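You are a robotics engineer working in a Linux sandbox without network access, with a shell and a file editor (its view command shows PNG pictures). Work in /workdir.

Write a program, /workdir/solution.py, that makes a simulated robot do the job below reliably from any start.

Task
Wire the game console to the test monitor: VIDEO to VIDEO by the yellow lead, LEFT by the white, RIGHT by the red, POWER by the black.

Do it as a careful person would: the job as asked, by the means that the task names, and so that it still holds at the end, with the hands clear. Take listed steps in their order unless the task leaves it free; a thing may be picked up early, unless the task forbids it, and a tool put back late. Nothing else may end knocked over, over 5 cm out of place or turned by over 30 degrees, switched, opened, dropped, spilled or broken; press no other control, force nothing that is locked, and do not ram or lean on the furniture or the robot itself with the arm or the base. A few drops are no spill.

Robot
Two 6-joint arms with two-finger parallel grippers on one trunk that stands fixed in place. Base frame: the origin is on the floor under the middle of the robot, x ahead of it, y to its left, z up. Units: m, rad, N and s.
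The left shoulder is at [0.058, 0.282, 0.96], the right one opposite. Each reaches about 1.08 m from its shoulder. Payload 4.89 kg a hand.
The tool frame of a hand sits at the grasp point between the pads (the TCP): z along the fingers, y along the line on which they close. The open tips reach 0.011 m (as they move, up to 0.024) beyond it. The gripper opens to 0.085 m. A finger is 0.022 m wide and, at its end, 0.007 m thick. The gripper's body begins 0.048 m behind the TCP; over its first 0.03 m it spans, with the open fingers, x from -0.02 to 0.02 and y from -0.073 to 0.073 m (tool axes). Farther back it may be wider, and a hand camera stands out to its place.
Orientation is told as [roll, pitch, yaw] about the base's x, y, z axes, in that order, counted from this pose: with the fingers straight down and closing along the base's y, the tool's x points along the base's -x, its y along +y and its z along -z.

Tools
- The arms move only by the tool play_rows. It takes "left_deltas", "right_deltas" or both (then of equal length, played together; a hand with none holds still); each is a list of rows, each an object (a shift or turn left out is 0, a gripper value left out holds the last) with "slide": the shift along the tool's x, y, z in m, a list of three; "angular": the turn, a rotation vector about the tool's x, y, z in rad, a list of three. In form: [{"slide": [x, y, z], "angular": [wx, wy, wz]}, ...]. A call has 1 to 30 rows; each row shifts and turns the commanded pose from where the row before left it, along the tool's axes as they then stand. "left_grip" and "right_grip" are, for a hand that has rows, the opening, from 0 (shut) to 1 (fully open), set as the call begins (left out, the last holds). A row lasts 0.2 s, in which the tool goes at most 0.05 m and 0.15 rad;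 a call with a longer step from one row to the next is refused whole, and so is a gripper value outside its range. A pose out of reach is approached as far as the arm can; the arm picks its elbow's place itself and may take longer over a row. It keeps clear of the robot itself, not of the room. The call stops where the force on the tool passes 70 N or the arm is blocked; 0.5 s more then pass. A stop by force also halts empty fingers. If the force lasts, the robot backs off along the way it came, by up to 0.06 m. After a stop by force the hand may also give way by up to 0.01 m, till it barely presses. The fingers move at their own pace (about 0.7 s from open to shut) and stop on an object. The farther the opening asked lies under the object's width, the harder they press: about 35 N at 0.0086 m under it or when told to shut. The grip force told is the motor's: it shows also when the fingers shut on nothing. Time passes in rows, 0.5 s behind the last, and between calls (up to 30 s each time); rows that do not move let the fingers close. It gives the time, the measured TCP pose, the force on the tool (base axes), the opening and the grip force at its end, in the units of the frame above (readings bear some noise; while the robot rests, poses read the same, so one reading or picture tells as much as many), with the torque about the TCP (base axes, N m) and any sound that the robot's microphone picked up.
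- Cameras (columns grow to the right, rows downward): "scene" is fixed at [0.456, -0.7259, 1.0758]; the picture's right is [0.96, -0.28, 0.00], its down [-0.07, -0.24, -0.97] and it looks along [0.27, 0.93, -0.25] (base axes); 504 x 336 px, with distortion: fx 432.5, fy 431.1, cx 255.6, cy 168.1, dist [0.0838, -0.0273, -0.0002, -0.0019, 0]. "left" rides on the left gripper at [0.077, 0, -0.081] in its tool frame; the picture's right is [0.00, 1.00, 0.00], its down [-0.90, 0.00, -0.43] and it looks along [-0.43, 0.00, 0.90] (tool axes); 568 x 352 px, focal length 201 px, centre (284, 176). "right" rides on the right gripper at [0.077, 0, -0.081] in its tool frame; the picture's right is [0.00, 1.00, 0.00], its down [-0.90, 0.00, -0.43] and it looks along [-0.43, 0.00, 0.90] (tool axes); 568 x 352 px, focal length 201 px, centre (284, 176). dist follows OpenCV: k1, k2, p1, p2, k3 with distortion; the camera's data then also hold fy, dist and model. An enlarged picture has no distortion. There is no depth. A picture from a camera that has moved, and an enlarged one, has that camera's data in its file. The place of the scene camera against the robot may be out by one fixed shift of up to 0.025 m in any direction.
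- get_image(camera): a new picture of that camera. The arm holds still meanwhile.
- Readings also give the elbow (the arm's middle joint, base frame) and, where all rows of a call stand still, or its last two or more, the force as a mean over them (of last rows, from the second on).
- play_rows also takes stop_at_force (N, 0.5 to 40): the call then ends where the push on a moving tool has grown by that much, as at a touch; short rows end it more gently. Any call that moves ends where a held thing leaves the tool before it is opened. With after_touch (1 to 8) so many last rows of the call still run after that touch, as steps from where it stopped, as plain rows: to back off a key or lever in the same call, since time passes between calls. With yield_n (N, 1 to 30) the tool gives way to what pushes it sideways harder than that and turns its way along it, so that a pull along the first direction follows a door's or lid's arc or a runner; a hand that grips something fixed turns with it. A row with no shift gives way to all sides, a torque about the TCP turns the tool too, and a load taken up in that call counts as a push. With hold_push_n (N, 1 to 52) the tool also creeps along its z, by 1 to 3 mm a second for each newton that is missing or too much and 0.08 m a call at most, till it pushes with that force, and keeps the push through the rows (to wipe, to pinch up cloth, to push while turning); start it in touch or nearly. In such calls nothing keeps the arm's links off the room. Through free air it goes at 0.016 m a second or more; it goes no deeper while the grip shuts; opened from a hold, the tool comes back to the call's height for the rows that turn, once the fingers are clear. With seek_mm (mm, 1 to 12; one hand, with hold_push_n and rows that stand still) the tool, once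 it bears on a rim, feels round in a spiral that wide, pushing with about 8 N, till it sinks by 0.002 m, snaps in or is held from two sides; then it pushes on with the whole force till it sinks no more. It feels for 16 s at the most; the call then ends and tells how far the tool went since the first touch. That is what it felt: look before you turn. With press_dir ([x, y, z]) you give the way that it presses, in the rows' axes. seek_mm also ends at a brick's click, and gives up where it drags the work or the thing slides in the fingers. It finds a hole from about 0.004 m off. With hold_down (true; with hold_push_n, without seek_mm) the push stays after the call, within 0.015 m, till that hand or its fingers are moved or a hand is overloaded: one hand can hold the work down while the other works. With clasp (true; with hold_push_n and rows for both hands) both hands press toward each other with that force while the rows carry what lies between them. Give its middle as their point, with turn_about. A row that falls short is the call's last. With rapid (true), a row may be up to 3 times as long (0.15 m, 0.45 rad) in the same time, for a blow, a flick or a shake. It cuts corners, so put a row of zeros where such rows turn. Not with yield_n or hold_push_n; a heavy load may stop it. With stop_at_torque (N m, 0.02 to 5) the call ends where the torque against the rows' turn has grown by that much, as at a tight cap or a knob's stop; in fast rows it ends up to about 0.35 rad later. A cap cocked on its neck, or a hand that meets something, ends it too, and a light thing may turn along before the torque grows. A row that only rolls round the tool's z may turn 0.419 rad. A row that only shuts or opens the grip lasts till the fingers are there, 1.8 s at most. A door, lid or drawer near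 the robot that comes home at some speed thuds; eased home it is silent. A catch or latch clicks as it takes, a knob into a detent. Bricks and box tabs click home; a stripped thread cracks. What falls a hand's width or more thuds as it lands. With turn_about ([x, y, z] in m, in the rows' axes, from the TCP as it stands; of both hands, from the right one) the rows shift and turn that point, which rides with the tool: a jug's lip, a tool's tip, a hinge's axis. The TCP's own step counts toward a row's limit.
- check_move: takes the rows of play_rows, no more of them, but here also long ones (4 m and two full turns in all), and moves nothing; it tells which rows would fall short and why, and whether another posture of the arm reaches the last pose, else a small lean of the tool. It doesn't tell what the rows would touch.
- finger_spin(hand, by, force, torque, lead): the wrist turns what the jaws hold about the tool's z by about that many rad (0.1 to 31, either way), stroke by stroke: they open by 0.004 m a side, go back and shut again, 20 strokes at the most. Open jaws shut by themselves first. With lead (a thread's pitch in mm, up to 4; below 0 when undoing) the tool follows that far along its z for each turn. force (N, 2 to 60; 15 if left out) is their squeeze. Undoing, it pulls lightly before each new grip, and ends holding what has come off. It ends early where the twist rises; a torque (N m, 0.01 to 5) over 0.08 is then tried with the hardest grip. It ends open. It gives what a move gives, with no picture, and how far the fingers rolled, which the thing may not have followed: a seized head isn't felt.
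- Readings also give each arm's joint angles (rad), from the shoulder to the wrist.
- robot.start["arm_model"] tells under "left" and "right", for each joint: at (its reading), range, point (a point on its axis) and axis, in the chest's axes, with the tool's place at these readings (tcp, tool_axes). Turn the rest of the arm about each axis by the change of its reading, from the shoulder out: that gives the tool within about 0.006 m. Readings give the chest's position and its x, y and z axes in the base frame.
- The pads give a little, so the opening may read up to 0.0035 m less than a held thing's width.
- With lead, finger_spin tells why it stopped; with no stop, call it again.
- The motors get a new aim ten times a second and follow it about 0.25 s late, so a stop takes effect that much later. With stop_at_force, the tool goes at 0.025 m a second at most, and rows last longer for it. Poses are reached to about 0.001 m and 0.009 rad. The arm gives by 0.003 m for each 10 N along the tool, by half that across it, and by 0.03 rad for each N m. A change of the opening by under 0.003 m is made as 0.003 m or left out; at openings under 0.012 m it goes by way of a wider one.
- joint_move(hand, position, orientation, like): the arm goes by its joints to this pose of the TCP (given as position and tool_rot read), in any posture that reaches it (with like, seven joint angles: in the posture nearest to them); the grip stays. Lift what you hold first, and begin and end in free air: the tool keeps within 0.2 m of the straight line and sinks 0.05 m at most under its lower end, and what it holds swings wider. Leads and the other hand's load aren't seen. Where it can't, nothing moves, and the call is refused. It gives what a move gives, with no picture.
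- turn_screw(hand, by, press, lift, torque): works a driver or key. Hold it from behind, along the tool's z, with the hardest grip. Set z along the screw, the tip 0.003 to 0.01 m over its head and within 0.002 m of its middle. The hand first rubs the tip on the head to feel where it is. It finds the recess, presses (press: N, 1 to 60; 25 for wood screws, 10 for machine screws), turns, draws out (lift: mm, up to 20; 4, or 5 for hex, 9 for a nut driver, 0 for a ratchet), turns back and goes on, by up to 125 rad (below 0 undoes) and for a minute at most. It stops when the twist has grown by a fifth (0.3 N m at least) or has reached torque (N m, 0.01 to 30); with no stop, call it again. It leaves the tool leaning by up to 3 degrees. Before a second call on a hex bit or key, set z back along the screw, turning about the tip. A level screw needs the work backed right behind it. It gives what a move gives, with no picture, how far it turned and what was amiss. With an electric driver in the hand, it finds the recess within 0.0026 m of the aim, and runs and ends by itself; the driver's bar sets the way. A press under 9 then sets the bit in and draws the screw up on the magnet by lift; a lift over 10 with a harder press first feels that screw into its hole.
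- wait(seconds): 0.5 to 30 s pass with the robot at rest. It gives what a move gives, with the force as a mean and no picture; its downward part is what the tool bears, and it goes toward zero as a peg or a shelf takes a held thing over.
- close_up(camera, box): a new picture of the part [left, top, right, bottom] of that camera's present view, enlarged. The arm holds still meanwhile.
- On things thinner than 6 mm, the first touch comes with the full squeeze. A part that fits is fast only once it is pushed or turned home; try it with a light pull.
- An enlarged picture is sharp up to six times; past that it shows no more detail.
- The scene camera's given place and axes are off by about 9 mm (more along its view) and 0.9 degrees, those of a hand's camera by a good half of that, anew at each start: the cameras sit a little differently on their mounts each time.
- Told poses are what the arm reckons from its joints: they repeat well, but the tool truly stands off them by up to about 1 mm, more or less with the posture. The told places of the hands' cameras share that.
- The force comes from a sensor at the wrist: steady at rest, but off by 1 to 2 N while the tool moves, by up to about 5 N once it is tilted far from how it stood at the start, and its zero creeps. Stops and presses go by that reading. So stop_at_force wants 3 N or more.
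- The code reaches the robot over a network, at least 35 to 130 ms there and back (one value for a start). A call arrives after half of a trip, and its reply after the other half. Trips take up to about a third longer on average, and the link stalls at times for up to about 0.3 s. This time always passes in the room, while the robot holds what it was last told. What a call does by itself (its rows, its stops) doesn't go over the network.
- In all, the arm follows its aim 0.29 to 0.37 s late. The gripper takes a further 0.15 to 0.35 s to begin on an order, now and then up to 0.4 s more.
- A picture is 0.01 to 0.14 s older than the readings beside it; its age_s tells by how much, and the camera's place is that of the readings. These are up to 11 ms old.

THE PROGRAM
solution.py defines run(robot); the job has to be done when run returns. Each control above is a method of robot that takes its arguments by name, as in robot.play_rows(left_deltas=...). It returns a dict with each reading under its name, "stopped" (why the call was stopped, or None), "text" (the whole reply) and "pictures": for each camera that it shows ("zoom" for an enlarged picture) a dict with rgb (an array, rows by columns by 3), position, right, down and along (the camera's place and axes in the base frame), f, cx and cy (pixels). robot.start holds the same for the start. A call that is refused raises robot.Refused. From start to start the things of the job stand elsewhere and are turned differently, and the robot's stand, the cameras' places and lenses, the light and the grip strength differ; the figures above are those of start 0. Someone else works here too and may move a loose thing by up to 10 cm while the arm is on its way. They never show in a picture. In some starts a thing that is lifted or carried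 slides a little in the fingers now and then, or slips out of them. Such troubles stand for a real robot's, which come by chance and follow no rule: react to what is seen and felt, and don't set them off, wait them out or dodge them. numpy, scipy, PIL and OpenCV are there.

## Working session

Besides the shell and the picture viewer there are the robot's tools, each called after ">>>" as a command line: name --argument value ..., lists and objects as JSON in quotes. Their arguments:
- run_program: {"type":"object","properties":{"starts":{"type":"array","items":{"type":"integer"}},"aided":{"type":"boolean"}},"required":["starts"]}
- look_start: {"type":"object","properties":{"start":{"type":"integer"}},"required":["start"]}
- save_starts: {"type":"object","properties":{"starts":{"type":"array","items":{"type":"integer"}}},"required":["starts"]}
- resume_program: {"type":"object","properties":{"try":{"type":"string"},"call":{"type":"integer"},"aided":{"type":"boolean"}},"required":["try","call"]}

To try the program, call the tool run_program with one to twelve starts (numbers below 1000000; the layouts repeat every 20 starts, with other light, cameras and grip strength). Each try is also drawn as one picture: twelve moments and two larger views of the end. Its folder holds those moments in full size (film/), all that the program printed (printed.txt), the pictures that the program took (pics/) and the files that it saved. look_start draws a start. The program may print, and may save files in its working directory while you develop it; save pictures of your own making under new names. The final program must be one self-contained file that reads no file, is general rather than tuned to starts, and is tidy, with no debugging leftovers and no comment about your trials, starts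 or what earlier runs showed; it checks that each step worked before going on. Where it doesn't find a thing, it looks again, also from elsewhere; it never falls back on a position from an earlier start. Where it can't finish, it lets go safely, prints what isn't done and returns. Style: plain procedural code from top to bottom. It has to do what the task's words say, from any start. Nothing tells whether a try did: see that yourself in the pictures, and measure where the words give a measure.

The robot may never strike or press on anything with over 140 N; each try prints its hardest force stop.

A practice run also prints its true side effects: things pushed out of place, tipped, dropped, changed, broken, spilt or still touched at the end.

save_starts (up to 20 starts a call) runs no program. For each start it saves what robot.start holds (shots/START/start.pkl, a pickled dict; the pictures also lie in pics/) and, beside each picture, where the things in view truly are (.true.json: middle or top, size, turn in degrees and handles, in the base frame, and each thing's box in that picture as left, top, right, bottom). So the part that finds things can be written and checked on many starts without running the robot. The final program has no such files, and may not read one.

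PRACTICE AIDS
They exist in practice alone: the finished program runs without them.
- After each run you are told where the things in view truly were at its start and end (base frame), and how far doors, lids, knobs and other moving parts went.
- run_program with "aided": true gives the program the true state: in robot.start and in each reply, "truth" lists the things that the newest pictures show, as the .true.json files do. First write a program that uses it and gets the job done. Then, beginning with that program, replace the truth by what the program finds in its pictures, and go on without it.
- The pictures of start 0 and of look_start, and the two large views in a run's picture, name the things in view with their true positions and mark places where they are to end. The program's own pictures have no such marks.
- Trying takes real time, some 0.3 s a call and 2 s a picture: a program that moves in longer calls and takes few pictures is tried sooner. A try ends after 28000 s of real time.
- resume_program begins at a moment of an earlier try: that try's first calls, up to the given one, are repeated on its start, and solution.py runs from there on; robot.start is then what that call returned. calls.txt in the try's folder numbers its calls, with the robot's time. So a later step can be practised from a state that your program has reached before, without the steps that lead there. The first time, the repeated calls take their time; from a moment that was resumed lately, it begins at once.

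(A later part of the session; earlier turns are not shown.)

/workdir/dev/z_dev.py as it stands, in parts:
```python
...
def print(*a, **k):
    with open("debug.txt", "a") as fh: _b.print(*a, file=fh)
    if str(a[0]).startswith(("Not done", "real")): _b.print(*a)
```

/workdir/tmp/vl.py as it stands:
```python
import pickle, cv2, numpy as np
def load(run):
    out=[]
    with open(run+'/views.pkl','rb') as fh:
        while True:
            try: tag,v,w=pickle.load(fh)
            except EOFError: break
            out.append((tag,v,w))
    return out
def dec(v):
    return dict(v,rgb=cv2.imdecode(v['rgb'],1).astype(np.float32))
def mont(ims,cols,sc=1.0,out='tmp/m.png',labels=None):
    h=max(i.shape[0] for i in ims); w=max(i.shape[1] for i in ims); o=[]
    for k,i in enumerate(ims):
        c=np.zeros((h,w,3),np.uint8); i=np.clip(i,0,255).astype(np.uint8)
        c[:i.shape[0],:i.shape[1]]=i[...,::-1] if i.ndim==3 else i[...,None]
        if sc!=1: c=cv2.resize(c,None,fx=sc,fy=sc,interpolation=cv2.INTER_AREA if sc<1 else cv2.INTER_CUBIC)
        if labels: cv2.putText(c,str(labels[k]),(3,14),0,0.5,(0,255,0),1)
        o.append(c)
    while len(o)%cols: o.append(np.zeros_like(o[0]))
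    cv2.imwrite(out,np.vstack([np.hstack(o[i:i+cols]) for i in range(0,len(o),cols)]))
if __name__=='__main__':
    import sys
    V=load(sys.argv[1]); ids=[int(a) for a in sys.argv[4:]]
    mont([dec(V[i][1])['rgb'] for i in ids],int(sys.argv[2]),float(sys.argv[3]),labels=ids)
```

View /workdir/tmp/m.png

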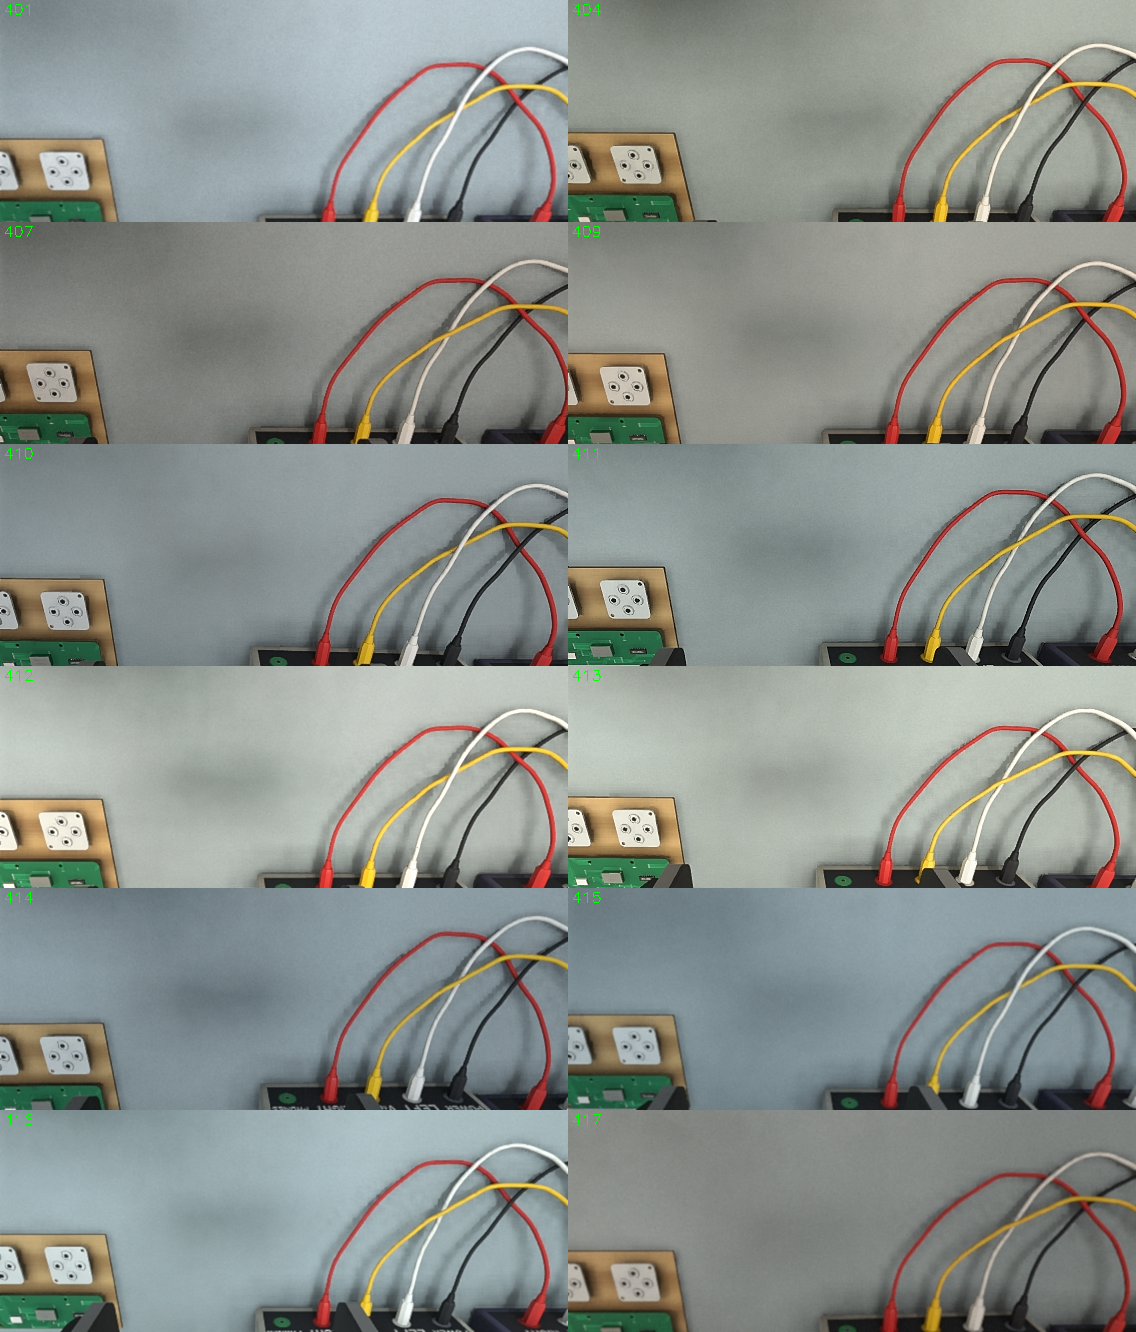

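View /workdir/runs/020_start417/film.png

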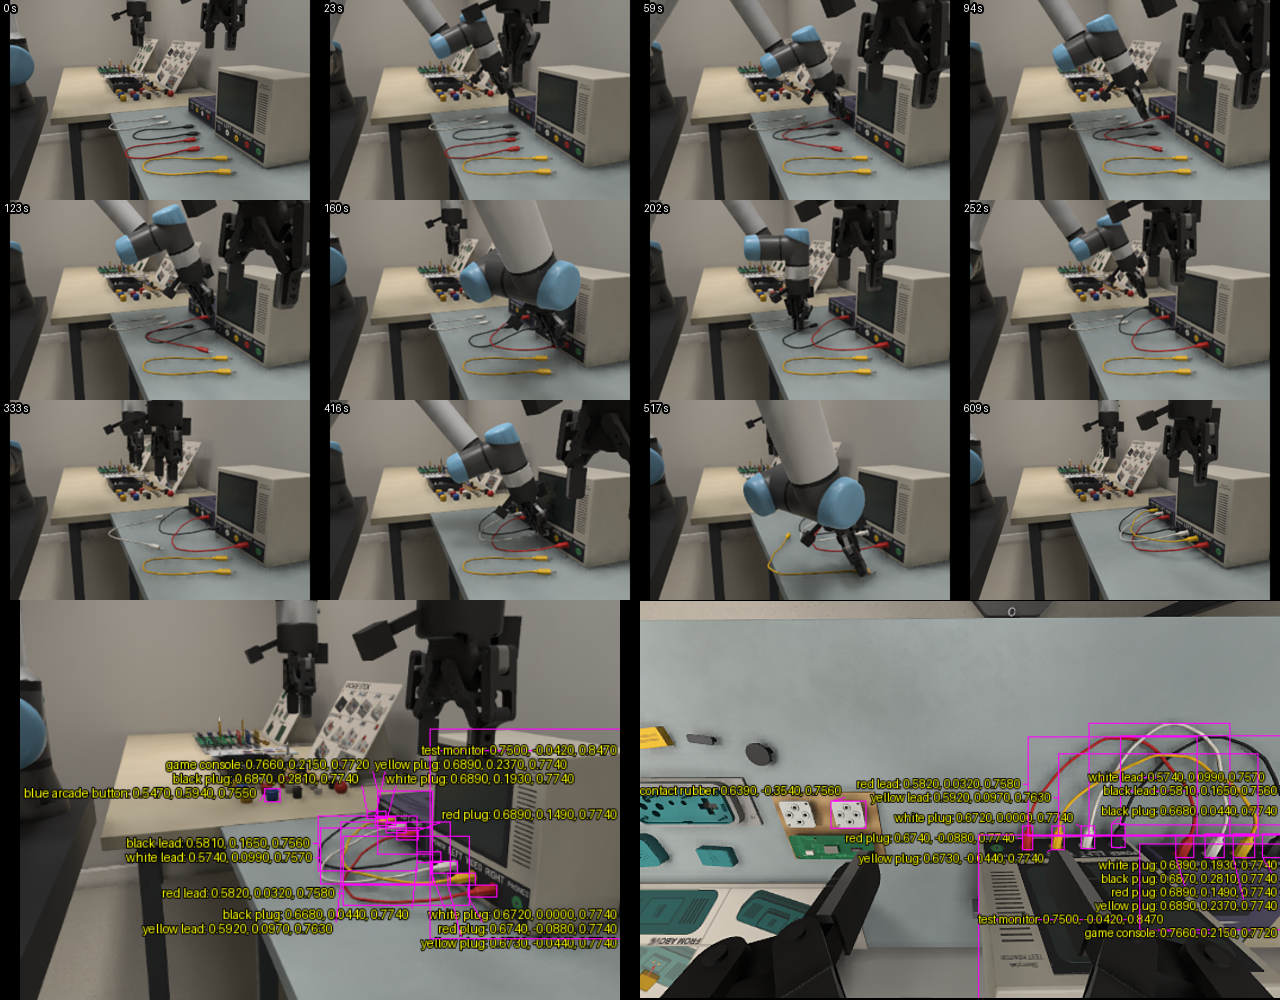

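>>> run_program --starts '[418,419,420,422,423,425,426,428]'

```text
start 418: the program ran to its end; ended at 485 s after 331 calls; force stops 0; side effects: none; picture: runs/021_start418/film.png
truly, at the start (base frame, m): white lead middle [0.571, 0.047, 0.744]; white plug middle [0.69, 0.076, 0.746], turned -91.0 degrees; white plug middle [0.683, 0.01, 0.746], turned -91.0 degrees; black lead middle [0.563, -0.001, 0.743]; black plug middle [0.674, 0.044, 0.746], turned -84.0 degrees; black plug middle [0.676, -0.022, 0.746], turned -84.0 degrees; red lead middle [0.512, -0.127, 0.743]; red plug middle [0.634, -0.114, 0.746], turned -99.0 degrees; red plug middle [0.618, -0.178, 0.746], turned -99.0 degrees; yellow lead middle [0.564, -0.243, 0.743]; yellow plug middle [0.685, -0.266, 0.746], turned -116.0 degrees; yellow plug middle [0.65, -0.323, 0.746], turned -116.0 degrees; test monitor middle [0.815, -0.185, 0.847], turned -90.0 degrees; contact rubber middle [0.689, -0.504, 0.756], turned -90.0 degrees; pad circuit board middle [0.75, -0.542, 0.758], turned -90.0 degrees; ribbed rest middle [0.72, -0.542, 0.747], turned -90.0 degrees
truly, at the end (base frame, m): white lead middle [0.631, -0.056, 0.756]; white plug middle [0.739, 0.035, 0.774], turned -90.0 degrees; white plug middle [0.739, -0.141, 0.774], turned -90.0 degrees; black lead middle [0.636, 0.013, 0.758]; black plug middle [0.737, 0.123, 0.774], turned -89.0 degrees; black plug middle [0.736, -0.097, 0.774], turned -90.0 degrees; red lead middle [0.636, -0.118, 0.758]; red plug middle [0.739, -0.009, 0.774], turned -90.0 degrees; red plug middle [0.739, -0.229, 0.774], turned -90.0 degrees; yellow lead middle [0.645, -0.054, 0.762]; yellow plug middle [0.739, 0.079,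 0.774], turned -90.0 degrees; yellow plug middle [0.738, -0.185, 0.774], turned -90.0 degrees; test monitor middle [0.815, -0.185, 0.847], turned -90.0 degrees; contact rubber middle [0.689, -0.504, 0.756], turned -90.0 degrees; game console middle [0.816, 0.057, 0.772], turned -90.0 degrees; blue arcade button middle [0.597, 0.444, 0.755], turned -90.0 degrees

start 419: the program ran to its end; ended at 536 s after 372 calls; force stops 0; side effects: none; picture: runs/021_start419/film.png
truly, at the start (base frame, m): white lead middle [0.534, 0.189, 0.743]; white plug middle [0.653, 0.219, 0.746], turned -91.0 degrees; white plug middle [0.645, 0.153, 0.746], turned -91.0 degrees; black lead middle [0.568, 0.007, 0.743]; black plug middle [0.674, 0.065, 0.746], turned -77.0 degrees; black plug middle [0.683, -0.001, 0.746], turned -77.0 degrees; red lead middle [0.562, -0.084, 0.743]; red plug middle [0.678, -0.046, 0.746], turned -87.0 degrees; red plug middle [0.676, -0.112, 0.746], turned -87.0 degrees; yellow lead middle [0.517, -0.196, 0.743]; yellow plug middle [0.64, -0.188, 0.746], turned -102.0 degrees; yellow plug middle [0.62, -0.252, 0.746], turned -102.0 degrees; test monitor middle [0.815, -0.135, 0.847], turned -90.0 degrees; contact rubber middle [0.689, -0.454, 0.756], turned -90.0 degrees; yellow arcade button middle [0.535, 0.494, 0.755], turned -90.0 degrees; blue arcade button middle [0.597, 0.494, 0.755], turned -90.0 degrees
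truly, at the end (base frame, m): white lead middle [0.631, 0.001, 0.758]; white plug middle [0.739, 0.093, 0.774], turned -90.0 degrees; white plug middle [0.739, -0.091, 0.774], turned -90.0 degrees; black lead middle [0.638, 0.065, 0.756]; black plug middle [0.737, 0.181, 0.774], turned -90.0 degrees; black plug middle [0.736, -0.047, 0.774], turned -90.0 degrees; red lead middle [0.638, -0.064, 0.757]; red plug middle [0.739, 0.049, 0.774], turned -90.0 degrees; red plug middle [0.739, -0.179, 0.774], turned -90.0 degrees; yellow lead middle [0.647, 0.0, 0.76]; yellow plug middle [0.739, 0.137, 0.774], turned -90.0 degrees; yellow plug middle [0.739, -0.135, 0.774], turned -90.0 degrees; test monitor middle [0.815, -0.135, 0.847], turned -90.0 degrees; contact rubber middle [0.689, -0.454, 0.756], turned -90.0 degrees; blue arcade button middle [0.597, 0.494, 0.755], turned -90.0 degrees; game console middle [0.816, 0.115, 0.772], turned -90.0 degrees

start 420: the program ran to its end; ended at 541 s after 369 calls; force stops 0; side effects: none; picture: runs/021_start420/film.png
truly, at the start (base frame, m): white lead middle [0.666, 0.282, 0.743]; white plug middle [0.779, 0.233, 0.746], turned -129.0 degrees; white plug middle [0.733, 0.185, 0.746], turned -129.0 degrees; black lead middle [0.657, 0.134, 0.743]; black plug middle [0.772, 0.098, 0.746], turned -123.0 degrees; black plug middle [0.731, 0.046, 0.746], turned -123.0 degrees; red lead middle [0.646, 0.033, 0.743]; red plug middle [0.758, -0.016, 0.746], turned -129.0 degrees; red plug middle [0.712, -0.064, 0.746], turned -129.0 degrees; yellow lead middle [0.68, -0.232, 0.743]; yellow plug middle [0.795, -0.19, 0.746], turned -85.0 degrees; yellow plug middle [0.794, -0.256, 0.746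], turned -85.0 degrees; yellow arcade button middle [0.635, 0.494, 0.755], turned -90.0 degrees; test monitor middle [0.904, -0.138, 0.847], turned -90.0 degrees; blue arcade button middle [0.697, 0.494, 0.755], turned -90.0 degrees; game console middle [0.903, 0.109, 0.772], turned -91.0 degrees
truly, at the end (base frame, m): white lead middle [0.726, -0.001, 0.757]; white plug middle [0.839, 0.086, 0.774], turned -90.0 degrees; white plug middle [0.828, -0.094, 0.774], turned -90.0 degrees; black lead middle [0.732, 0.064, 0.756]; black plug middle [0.837, 0.174, 0.774], turned -90.0 degrees; black plug middle [0.825, -0.05, 0.774], turned -90.0 degrees; red lead middle [0.732, -0.068, 0.757]; red plug middle [0.839, 0.042, 0.774], turned -90.0 degrees; red plug middle [0.828, -0.182, 0.774], turned -90.0 degrees; yellow lead middle [0.74, -0.004, 0.763]; yellow plug middle [0.839, 0.13, 0.774], turned -90.0 degrees; yellow plug middle [0.828, -0.138, 0.774], turned -90.0 degrees; test monitor middle [0.905, -0.138, 0.847], turned -90.0 degrees; contact rubber middle [0.789, -0.454, 0.756], turned -90.0 degrees; blue arcade button middle [0.697, 0.494, 0.755], turned -90.0 degrees; game console middle [0.916, 0.108, 0.772], turned -90.0 degrees

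start 422: the program ran to its end; ended at 539 s after 371 calls; force stops 0; side effects: none; picture: runs/021_start422/film.png
truly, at the start (base frame, m): white lead middle [0.535, 0.269, 0.743]; white plug middle [0.624, 0.353, 0.746], turned -62.0 degrees; white plug middle [0.65, 0.292, 0.746], turned -62.0 degrees; black lead middle [0.495, 0.148, 0.744]; black plug middle [0.59, 0.223, 0.746], turned -68.0 degrees; black plug middle [0.608, 0.158, 0.746], turned -67.0 degrees; red lead middle [0.501, 0.096, 0.744]; red plug middle [0.623, 0.072, 0.746], turned -116.0 degrees; red plug middle [0.586, 0.018, 0.746], turned -116.0 degrees; yellow lead middle [0.531, -0.124, 0.743]; yellow plug middle [0.654, -0.116, 0.746], turned -101.0 degrees; yellow plug middle [0.635, -0.179, 0.746], turned -101.0 degrees; test monitor middle [0.765, -0.035, 0.847], turned -90.0 degrees; contact rubber middle [0.639, -0.354, 0.756], turned -90.0 degrees; pad circuit board middle [0.7, -0.392, 0.758], turned -90.0 degrees; ribbed rest middle [0.67, -0.392, 0.747], turned -90.0 degrees
truly, at the end (base frame, m): white lead middle [0.581, 0.102, 0.758]; white plug middle [0.689, 0.193, 0.774], turned -90.0 degrees; white plug middle [0.688, 0.009, 0.774], turned -90.0 degrees; black lead middle [0.588, 0.166, 0.756]; black plug middle [0.687, 0.281, 0.774], turned -89.0 degrees; black plug middle [0.686, 0.053, 0.774], turned -90.0 degrees; red lead middle [0.588, 0.035, 0.757]; red plug middle [0.689, 0.149, 0.774], turned -90.0 degrees; red plug middle [0.689, -0.079, 0.774], turned -90.0 degrees; yellow lead middle [0.597, 0.1, 0.76]; yellow plug middle [0.689, 0.237, 0.774], turned -89.0 degrees; yellow plug middle [0.689, -0.035, 0.774], turned -90.0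 degrees; test monitor middle [0.765, -0.035, 0.847], turned -90.0 degrees; contact rubber middle [0.639, -0.354, 0.756], turned -90.0 degrees; blue arcade button middle [0.547, 0.594, 0.755], turned -90.0 degrees; game console middle [0.766, 0.215, 0.772], turned -90.0 degrees

start 423: the program ran to its end; ended at 537 s after 355 calls; force stops 0; side effects: none; picture: runs/021_start423/film.png
truly, at the start (base frame, m): white lead middle [0.631, 0.236, 0.743]; white plug middle [0.739, 0.294, 0.746], turned -77.0 degrees; white plug middle [0.748, 0.228, 0.746], turned -77.0 degrees; black lead middle [0.648, 0.13, 0.743]; black plug middle [0.768, 0.132, 0.746], turned -105.0 degrees; black plug middle [0.745, 0.069, 0.746], turned -105.0 degrees; red lead middle [0.658, -0.043, 0.743]; red plug middle [0.781, -0.033, 0.746], turned -100.0 degrees; red plug middle [0.763, -0.097, 0.746], turned -100.0 degrees; yellow lead middle [0.664, -0.23, 0.743]; yellow plug middle [0.778, -0.186, 0.746], turned -84.0 degrees; yellow plug middle [0.779, -0.253, 0.746], turned -84.0 degrees; yellow arcade button middle [0.635, 0.544, 0.755], turned -90.0 degrees; blue arcade button middle [0.697, 0.544, 0.755], turned -90.0 degrees; black arcade button middle [0.76, 0.546, 0.755], turned -90.0 degrees; blue arcade button middle [0.635, 0.608, 0.755], turned -90.0 degrees
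truly, at the end (base frame, m): white lead middle [0.731, 0.051, 0.757]; white plug middle [0.839, 0.143, 0.774], turned -90.0 degrees; white plug middle [0.839, -0.041, 0.774], turned -90.0 degrees; black lead middle [0.738, 0.115, 0.756]; black plug middle [0.837, 0.231, 0.774], turned -89.0 degrees; black plug middle [0.836, 0.003, 0.774], turned -91.0 degrees; red lead middle [0.737, -0.015, 0.757]; red plug middle [0.839, 0.099, 0.774], turned -90.0 degrees; red plug middle [0.839, -0.129, 0.774], turned -90.0 degrees; yellow lead middle [0.747, 0.05, 0.763]; yellow plug middle [0.839, 0.187, 0.774], turned -90.0 degrees; yellow plug middle [0.839, -0.085, 0.774], turned -90.0 degrees; test monitor middle [0.915, -0.085, 0.847], turned -90.0 degrees; contact rubber middle [0.789, -0.404, 0.756], turned -90.0 degrees; game console middle [0.916, 0.165, 0.772], turned -90.0 degrees; blue arcade button middle [0.697, 0.544, 0.755], turned -90.0 degrees

start 425: the program ran to its end; ended at 1045 s after 740 calls; force stops 0; side effects: none; picture: runs/021_start425/film.png
truly, at the start (base frame, m): white lead middle [0.559, 0.269, 0.743]; white plug middle [0.681, 0.279, 0.746], turned -101.0 degrees; white plug middle [0.663, 0.215, 0.746], turned -101.0 degrees; black lead middle [0.536, 0.126, 0.743]; black plug middle [0.656, 0.133, 0.746], turned -102.0 degrees; black plug middle [0.637, 0.069, 0.746], turned -102.0 degrees; red lead middle [0.538, -0.079, 0.744]; red plug middle [0.654, -0.031, 0.746], turned -80.0 degrees; red plug middle [0.651, -0.094, 0.746], turned -80.0 degrees; yellow lead middle [0.561, -0.164, 0.744]; yellow plug middle [0.675, -0.158, 0.746], turned -106.0 degrees; yellow plug middle [0.67, -0.221, 0.746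], turned -102.0 degrees; test monitor middle [0.815, -0.135, 0.847], turned -90.0 degrees; game console middle [0.802, 0.126, 0.772], turned -87.0 degrees; blue arcade button middle [0.597, 0.494, 0.755], turned -90.0 degrees; yellow arcade button middle [0.535, 0.494, 0.755], turned -90.0 degrees
truly, at the end (base frame, m): white lead middle [0.632, 0.004, 0.758]; white plug middle [0.739, 0.104, 0.774], turned -89.0 degrees; white plug middle [0.739, -0.091, 0.774], turned -90.0 degrees; black lead middle [0.639, 0.071, 0.757]; black plug middle [0.737, 0.192, 0.774], turned -88.0 degrees; black plug middle [0.736, -0.047, 0.774], turned -91.0 degrees; red lead middle [0.64, -0.064, 0.756]; red plug middle [0.739, 0.06, 0.774], turned -89.0 degrees; red plug middle [0.739, -0.179, 0.774], turned -90.0 degrees; yellow lead middle [0.613, -0.076, 0.753]; yellow plug middle [0.566, -0.033, 0.747], turned -1.0 degrees; yellow plug middle [0.739, -0.135, 0.774], turned -90.0 degrees; yellow arcade button middle [0.535, 0.494, 0.755], turned -90.0 degrees; blue arcade button middle [0.597, 0.494, 0.755], turned -90.0 degrees; black arcade button middle [0.66, 0.496, 0.755], turned -90.0 degrees; test monitor middle [0.815, -0.135, 0.847], turned -90.0 degrees
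Not done: a lead couldn't be found, freed or pushed home.
Not done: the yellow lead isn't plugged into the console.

start 426: the program ran to its end; ended at 589 s after 385 calls; force stops 0; side effects: none; picture: runs/021_start426/film.png
truly, at the start (base frame, m): white lead middle [0.517, 0.327, 0.743]; white plug middle [0.637, 0.302, 0.746], turned -117.0 degrees; white plug middle [0.602, 0.246, 0.746], turned -117.0 degrees; black lead middle [0.49, 0.101, 0.743]; black plug middle [0.599, 0.15, 0.746], turned -81.0 degrees; black plug middle [0.603, 0.084, 0.746], turned -81.0 degrees; red lead middle [0.525, -0.027, 0.743]; red plug middle [0.625, 0.04, 0.746], turned -73.0 degrees; red plug middle [0.644, -0.024, 0.746], turned -71.0 degrees; yellow lead middle [0.525, -0.053, 0.745]; yellow plug middle [0.65, -0.081, 0.746], turned -114.0 degrees; yellow plug middle [0.603, -0.133, 0.746], turned -116.0 degrees; test monitor middle [0.765, -0.035, 0.847], turned -90.0 degrees; blue arcade button middle [0.547, 0.594, 0.755], turned -90.0 degrees; yellow arcade button middle [0.485, 0.594, 0.755], turned -90.0 degrees; black arcade button middle [0.61, 0.596, 0.755], turned -90.0 degrees
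truly, at the end (base frame, m): white lead middle [0.58, 0.098, 0.757]; white plug middle [0.689, 0.186, 0.774], turned -90.0 degrees; white plug middle [0.689, 0.009, 0.774], turned -90.0 degrees; black lead middle [0.587, 0.169, 0.758]; black plug middle [0.687, 0.274, 0.774], turned -90.0 degrees; black plug middle [0.686, 0.053, 0.774], turned -91.0 degrees; red lead middle [0.589, 0.044, 0.757]; red plug middle [0.689, 0.142, 0.774], turned -90.0 degrees; red plug middle [0.689, -0.079, 0.774], turned -91.0 degrees; yellow lead middle [0.598, 0.088, 0.76]; yellow plug middle [0.689, 0.23, 0.774], turned -90.0 degrees; yellow plug middle [0.689, -0.035, 0.774], turned -90.0 degrees; test monitor middle [0.765, -0.035, 0.847], turned -90.0 degrees; contact rubber middle [0.639, -0.354, 0.756], turned -90.0 degrees; game console middle [0.766, 0.208, 0.772], turned -90.0 degrees; blue arcade button middle [0.547, 0.594, 0.755], turned -90.0 degrees

start 428: the program ran to its end; ended at 587 s after 391 calls; force stops 0; side effects: none; picture: runs/021_start428/film.png
truly, at the start (base frame, m): white lead middle [0.531, 0.207, 0.743]; white plug middle [0.653, 0.204, 0.746], turned -107.0 degrees; white plug middle [0.629, 0.142, 0.746], turned -107.0 degrees; black lead middle [0.574, 0.09, 0.744]; black plug middle [0.693, 0.069, 0.746], turned -119.0 degrees; black plug middle [0.656, 0.013, 0.746], turned -119.0 degrees; red lead middle [0.448, 0.041, 0.74]; red plug middle [0.569, 0.055, 0.746], turned -99.0 degrees; red plug middle [0.553, -0.01, 0.746], turned -99.0 degrees; yellow lead middle [0.518, -0.113, 0.743]; yellow plug middle [0.637, -0.085, 0.746], turned -92.0 degrees; yellow plug middle [0.629, -0.151, 0.746], turned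 -92.0 degrees; test monitor middle [0.815, -0.135, 0.847], turned -90.0 degrees; contact rubber middle [0.689, -0.454, 0.756], turned -90.0 degrees; yellow arcade button middle [0.535, 0.494, 0.755], turned -90.0 degrees; blue arcade button middle [0.597, 0.494, 0.755], turned -90.0 degrees
truly, at the end (base frame, m): white lead middle [0.631, 0.001, 0.757]; white plug middle [0.739, 0.093, 0.774], turned -90.0 degrees; white plug middle [0.739, -0.091, 0.774], turned -90.0 degrees; black lead middle [0.638, 0.064, 0.756]; black plug middle [0.737, 0.181, 0.774], turned -89.0 degrees; black plug middle [0.736, -0.047, 0.774], turned -90.0 degrees; red lead middle [0.637, -0.065, 0.757]; red plug middle [0.739, 0.049, 0.774], turned -90.0 degrees; red plug middle [0.739, -0.179, 0.774], turned -90.0 degrees; yellow lead middle [0.648, 0.005, 0.764]; yellow plug middle [0.739, 0.137, 0.774], turned -90.0 degrees; yellow plug middle [0.739, -0.135, 0.774], turned -90.0 degrees; test monitor middle [0.815, -0.135, 0.847], turned -90.0 degrees; contact rubber middle [0.689, -0.454, 0.756], turned -90.0 degrees; blue arcade button middle [0.597, 0.494, 0.755], turned -90.0 degrees; game console middle [0.816, 0.115, 0.772], turned -90.0 degrees
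```

```bash
cd /workdir && cat runs/021_*/printed.txt | sort | uniq -c; cmp solution.py keep/final_a.py && cmp solution.py runs/021_start428/solution.py && echo same; python3 - <<'E'
import glob,cv2,sys,numpy as np
sys.path.insert(0,'tmp')
from vl import mont
ims=[];lab=[]
for r in sorted(glob.glob('runs/02[01]_*'),key=lambda r:int(r[-3:])%20):
    p=[q for q in sorted(glob.glob(r+'/pics/*zoom.png'))]
    for q in p[2:4]:
        a=cv2.imread(q)[::-1,::-1,::-1]
        ims.append(a[120:215,100:468]); lab.append(r[-3:])
mont(ims,4,labels=lab)
E
```

```text
      1 Not done: a lead couldn't be found, freed or pushed home.
      1 Not done: the yellow lead isn't plugged into the console.
same
```

View /workdir/tmp/m.png

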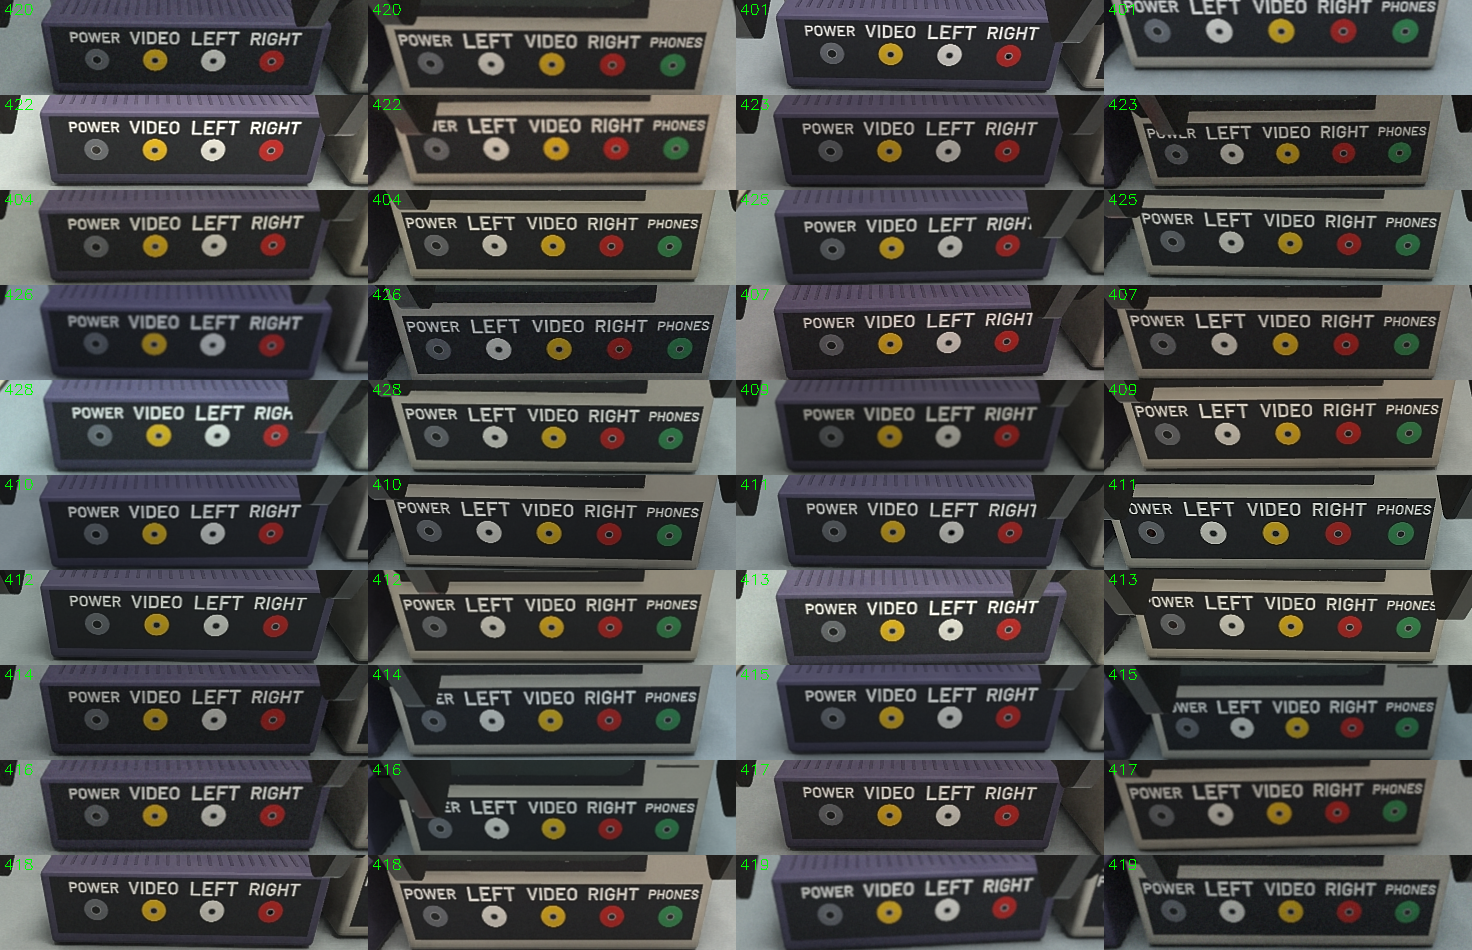

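```bash
cd /workdir; python3 - <<'E'
L=[l.split() for l in open('runs/021_start425/calls.txt')]
s=''.join('c' if l[-1]=='close_up' else 'p' for l in L)
import re
prev=0
for m in re.finditer('pccccpcccc',s):
    print(prev+1,s[prev:m.start()],'| survey at call',m.start()+1,L[m.start()][1]); prev=m.end()
E
ls runs/021_start425/pics | tail -3; ls runs/021_start425/pics | wc -l;  cat runs/021_start425/pics/$(ls runs/021_start425/pics | tail -2 | head -1)
```

```text
1 pccpccpccpccpccpccpccpccppppc | survey at call 30 32.3
40 pcppppccpcpcppppppppppppppppppp | survey at call 71 92.0
81 pcppppccpcpcppppppppppppppp | survey at call 108 148.9
118 pcpppppccpcppppppppppp | survey at call 140 202.6
150 pcppppccpcpppppppppppppp | survey at call 174 253.4
184 pcpppppppp | survey at call 194 294.9
204 pcppppccpcpppppppppppp | survey at call 226 349.9
236 pcppppccpcpcppppppppppppppppp | survey at call 265 410.8
275 pcpppppppp | survey at call 285 446.3
295 pcpppppppp | survey at call 305 480.4
315 pcpppppppp | survey at call 325 523.4
335 pcpppppppp | survey at call 345 559.6
355  | survey at call 355 568.1
365 pcpppppp | survey at call 373 598.6
383 pcpppppppp | survey at call 393 632.3
403 pcpppppp | survey at call 411 661.7
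421 pcpppppp | survey at call 429 691.6
439 pcpppppp | survey at call 447 723.2
457 pcppppccpcpcppppppppppppp | survey at call 482 779.8
492  | survey at call 492 787.8
502  | survey at call 502 795.5
512  | survey at call 512 803.0
522  | survey at call 522 810.0
532  | survey at call 532 817.5
542  | survey at call 542 824.8
552  | survey at call 552 832.4
562  | survey at call 562 839.8
572  | survey at call 572 847.4
582  | survey at call 582 855.1
592  | survey at call 592 862.8
602  | survey at call 602 870.5
612 pc | survey at call 614 881.7
624  | survey at call 624 889.1
634  | survey at call 634 896.8
644 pc | survey at call 646 909.6
656  | survey at call 656 917.2
666  | survey at call 666 924.7
676 pcppppppppp | survey at call 687 963.7
697 pcpppppp | survey at call 705 991.7
715 pcpppppp | survey at call 723 1019.5
784_zoom.png
787_zoom.json
787_zoom.png
776
{"position": [0.5611, -0.1296, 0.9277], "right": [-0.9999, -0.0129, 0.0009], "down": [-0.0112, 0.9014, 0.4329], "along": [-0.0064, 0.4328, -0.9014], "f": 702.3, "cx": 273.7, "cy": 198.4, "age_s": 0.037}
```

View /workdir/runs/021_start425/film.png

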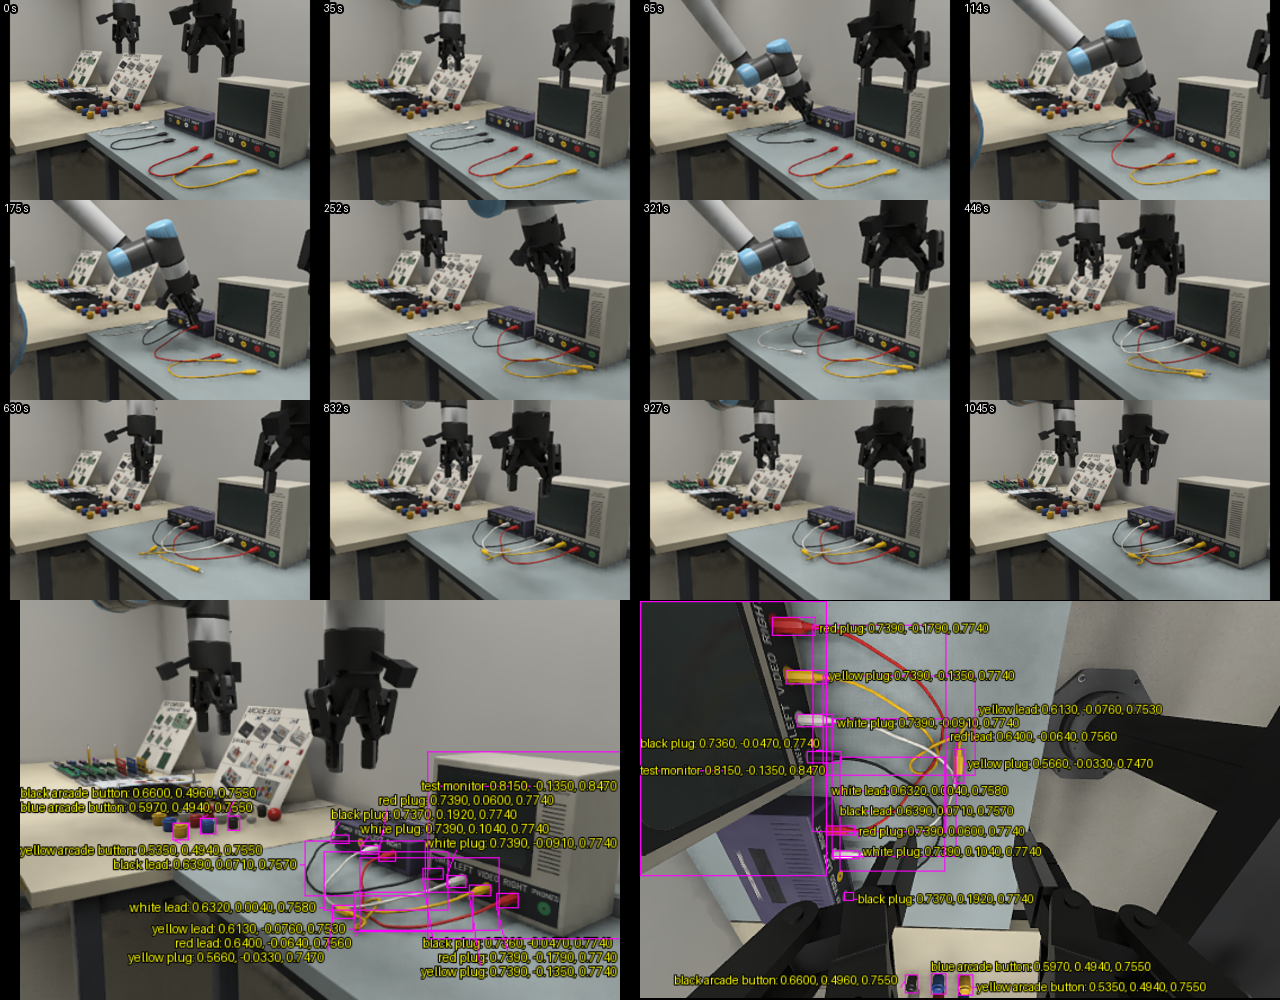

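```bash
cd /workdir && cat > tmp/fv.py <<'E'
# python3 tmp/fv.py RUN first last [pic]: top views of the surveys of a run without the wrapper
import sys,re,glob,json,cv2,numpy as np
sys.path.insert(0,'tmp')
from vl import mont
def pics(run):
    L=[l.split() for l in open(run+'/calls.txt')]
    s=''.join('c' if l[-1]=='close_up' else 'p' for l in L)
    P=sorted(glob.glob(run+'/pics/*zoom.png'),key=lambda p:int(p.split('/')[-1].split('_')[0]))
    return s,P
def surveys(run):
    s,P=pics(run)
    return [(m.start()+1,P[s[:m.start()].count('c'):][:8]) for m in re.finditer('pccccpcccc',s)]
def top(paths,res=0.0011):
    J=[json.load(open(p[:-3]+'json')) for p in paths]
    m=np.mean([j['position'] for j in J[:4]],0)
    x=m[0]+0.31-np.arange(0,0.33,res); y=m[1]+0.28-np.arange(0,0.62,res)
    P=np.stack(np.broadcast_arrays(x[:,None],y[None],0.746),-1); im=np.zeros(P.shape); best=np.full(P.shape[:2],9.)
    for p,j in list(zip(paths,J))[:4]:
        a=cv2.imread(p)[...,::-1]; l=(P-j['position'])@np.array([j['right'],j['down'],j['along']]).T
        u=(j['cx']+j['f']*l[...,0]/l[...,2]).astype(np.float32); v=(j['cy']+j['f']*l[...,1]/l[...,2]).astype(np.float32)
        ok=(u>0)&(u<567)&(v>0)&(v<351); d=abs(P[...,1]-j['position'][1])+9*~ok
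        k=d<best; im[k]=cv2.remap(np.ascontiguousarray(a),u,v,1)[k]; best=np.minimum(best,d)
    return im
if __name__=='__main__':
    S=surveys(sys.argv[1]); ks=[int(a) for a in sys.argv[2:]]
    mont([top(S[k][1]) for k in ks],3,0.9,labels=[f'{k} call {S[k][0]}' for k in ks])
E
python3 tmp/fv.py runs/021_start425 0 3 4 5 6 8 9 10 11 12 14 15 16 17 18 19 34 39
```

```text
(no output)
```

View /workdir/tmp/m.png

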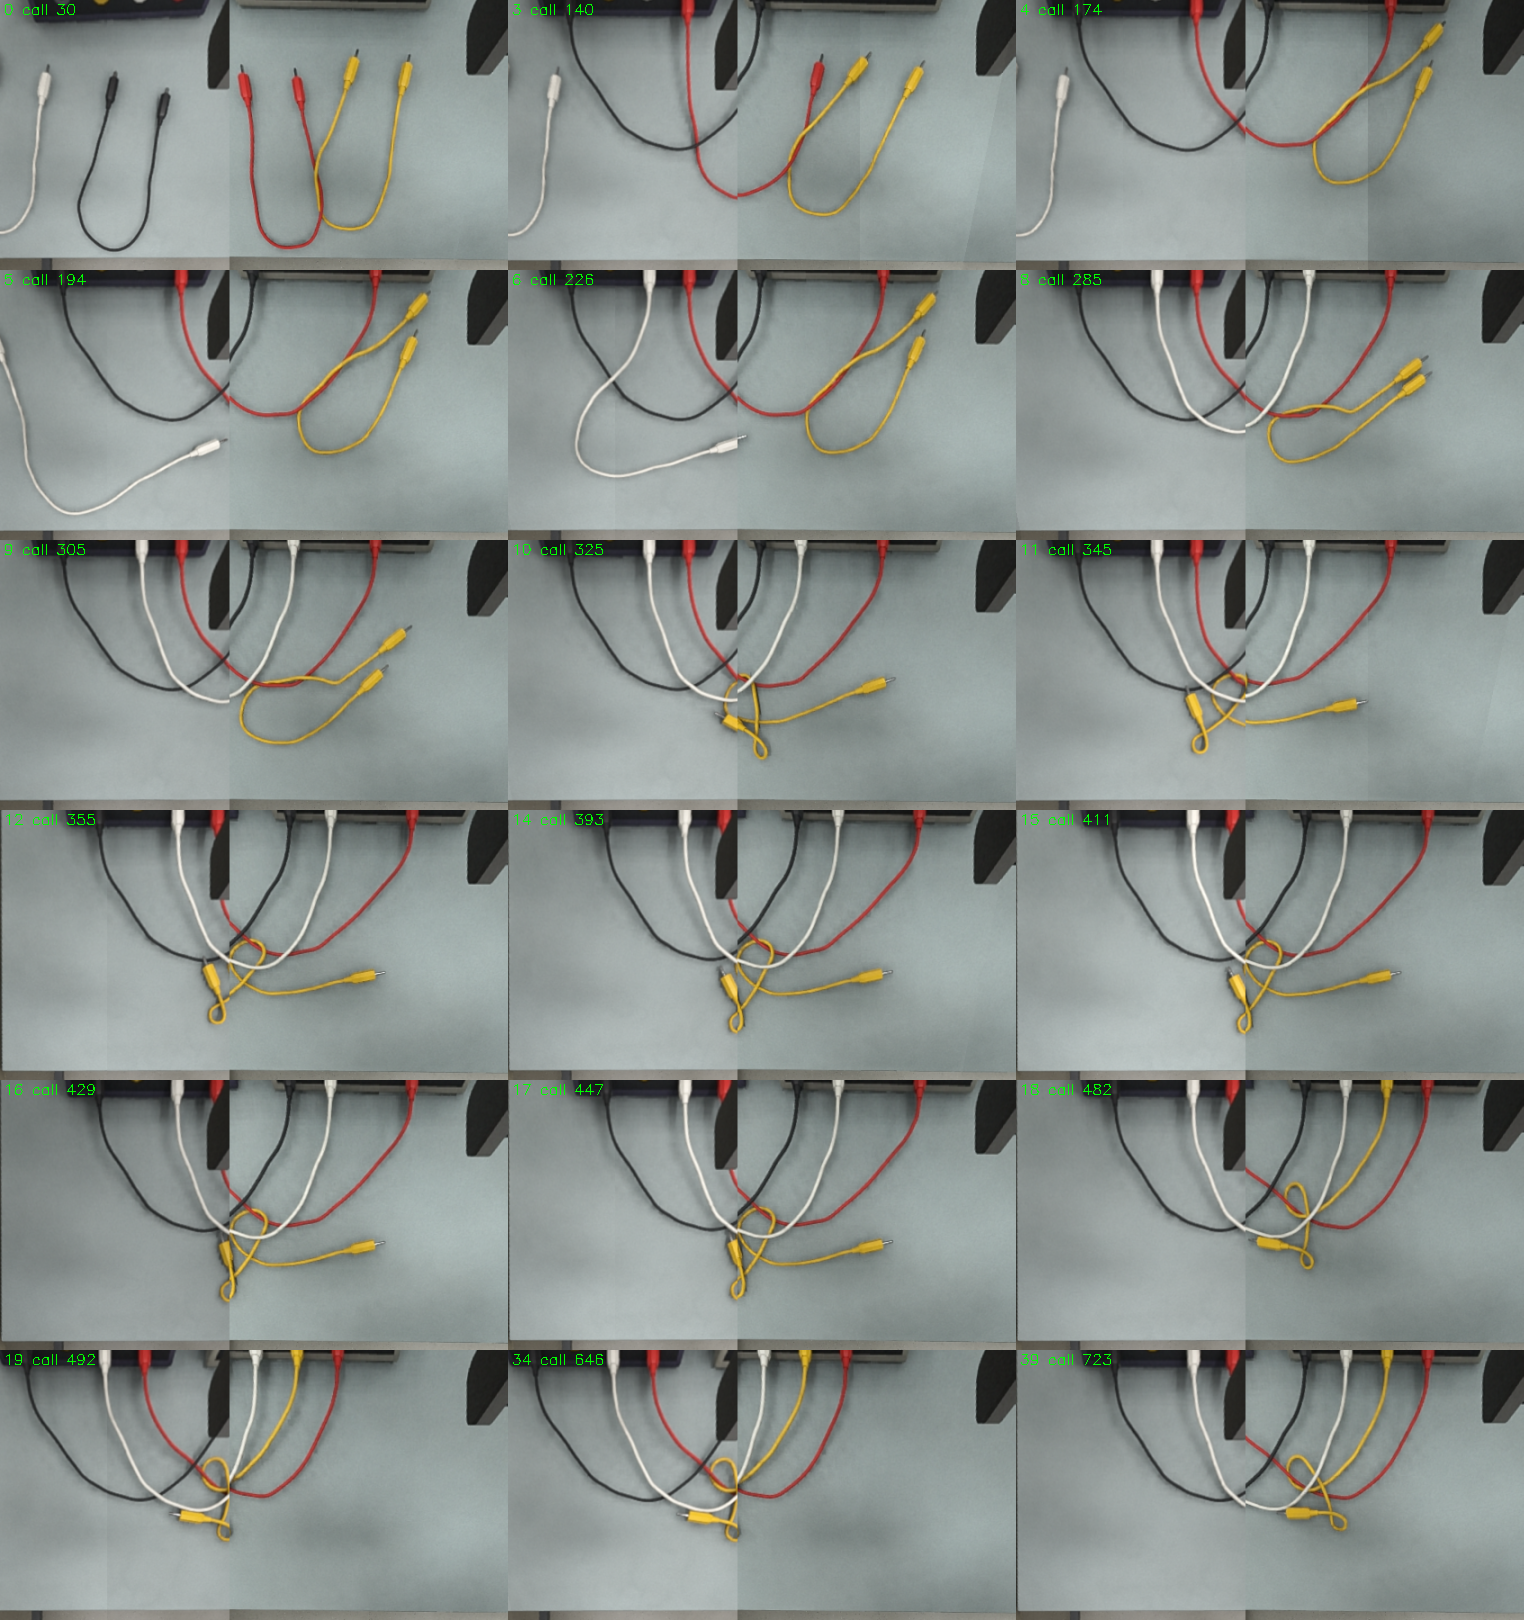

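```bash
cd /workdir && grep -E "survey|relay|direct|pull " runs/018_start305/debug.txt | cut -c1-150 | tail -22; grep -E "survey|relay|direct|pull " runs/014_start225/debug.txt | cut -c1-150 | tail -16; python3 - <<'E'
import sys; sys.path.insert(0,'tmp')
from fv import *
ims=[];lab=[]
for r in ('018_start305','014_start225','013_start125'):
    S=surveys('runs/'+r); n=len(S)
    ks=list(range(n))[-7:-1] if r[:3]!='013' else list(range(n))[-6:]
    ims+=[top(S[k][1]) for k in ks]; lab+=[f'{r[-3:]} {k}' for k in ks]
mont(ims,3,0.9,labels=lab)
E
```

```text
survey 3 yC? yM bM wC wM? lost: [] -> ('black', 'monitor')
   direct left [ 0.6385  0.0686  0.7454 -0.5855  0.0029] [ 0.5506  0.0347  0.7465 -0.9     0.    ]
survey 4 yC? yM wC wM lost: [] -> ('white', 'monitor')
   relay left [ 0.6594  0.2154  0.748  -0.1783 -0.0057] [ 0.5505  0.0217  0.7465 -0.9     0.    ]
survey 4 yC? yM wC wM lost: [] -> ('white', 'console')
   direct left [ 0.6775  0.2766  0.7466  0.3859 -0.0385] [0.5508 0.0838 0.7465 0.9    0.    ]
survey 5 yC? yM wM lost: [] -> ('white', 'monitor')
   direct right [ 0.5534  0.007   0.7478 -1.2855  0.043 ] [ 0.5357 -0.0382  0.7465 -0.9     0.    ]
survey 6 yC? yM lost: [] -> ('yellow', 'console')
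   pull right [ 0.5645 -0.0895  0.741 ] [0.5147 0.0306 0.741 ] -0.15 -0.15
survey 6 yC? yM lost: [] -> ('yellow', 'console')
   pull left [0.5276 0.0278 0.741 ] [0.4778 0.1479 0.741 ] -0.39 -0.39
survey 6 yC? yM lost: [] -> ('yellow', 'monitor')
   direct right [ 0.5233 -0.0329  0.7461 -1.0387  0.0311] [ 0.5356 -0.0245  0.7465 -0.9     0.    ]
survey 7 yC? lost: [] -> ('yellow', 'console')
   pull left [0.5591 0.0502 0.741 ] [0.513  0.0693 0.741 ] -0.44 -0.44
survey 7 yC lost: [] -> ('yellow', 'console')
   direct left [0.5457 0.0743 0.7459 0.4097 0.0056] [0.5354 0.0247 0.7465 0.9    0.    ]
survey 8  lost: [] -> None
   pull test 0.00016096146872374308 [ 0.9 -1.8  0.2] 
   pull test 0.00016697248974168033 [ 5.4 -1.1  0. ] 
survey 8  lost: [] -> None
survey 4 yC? yM wC wM lost: [] -> ('white', 'console')
   direct left [ 0.6769  0.2773  0.748   0.3807 -0.119 ] [0.5496 0.0848 0.7466 0.9    0.    ]
survey 5 yC? yM wM lost: [] -> ('white', 'monitor')
   direct right [ 0.5529  0.0066  0.7483 -1.2778  0.034 ] [ 0.535  -0.0371  0.7466 -0.9     0.    ]
survey 6 yC? yM lost: [] -> ('yellow', 'console')
   pull right [ 0.5186 -0.116   0.7411] [ 0.4686 -0.116   0.7411] 1.32 1.32
survey 6 yC? yM lost: [] -> ('yellow', 'console')
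   pull right [ 0.5592 -0.0889  0.7411] [0.4672 0.0031 0.7411] -0.28 -0.28
survey 6 yC? yM lost: [] -> ('yellow', 'monitor')
   direct right [ 0.5496 -0.1428  0.7468 -0.6965  0.0034] [ 0.5197 -0.0085  0.7466 -0.9     0.    ]
survey 7 yC? lost: [] -> ('yellow', 'console')
   pull right [ 0.5571 -0.0935  0.7411] [ 0.5293 -0.1049  0.7411] 0.74 0.74
survey 7 yC lost: [] -> ('yellow', 'console')
   direct left [ 0.5433 -0.0654  0.7469  1.3499  0.0305] [0.5344 0.0259 0.7466 0.9    0.    ]
survey 8  lost: [] -> None
survey 8  lost: [] -> None
```

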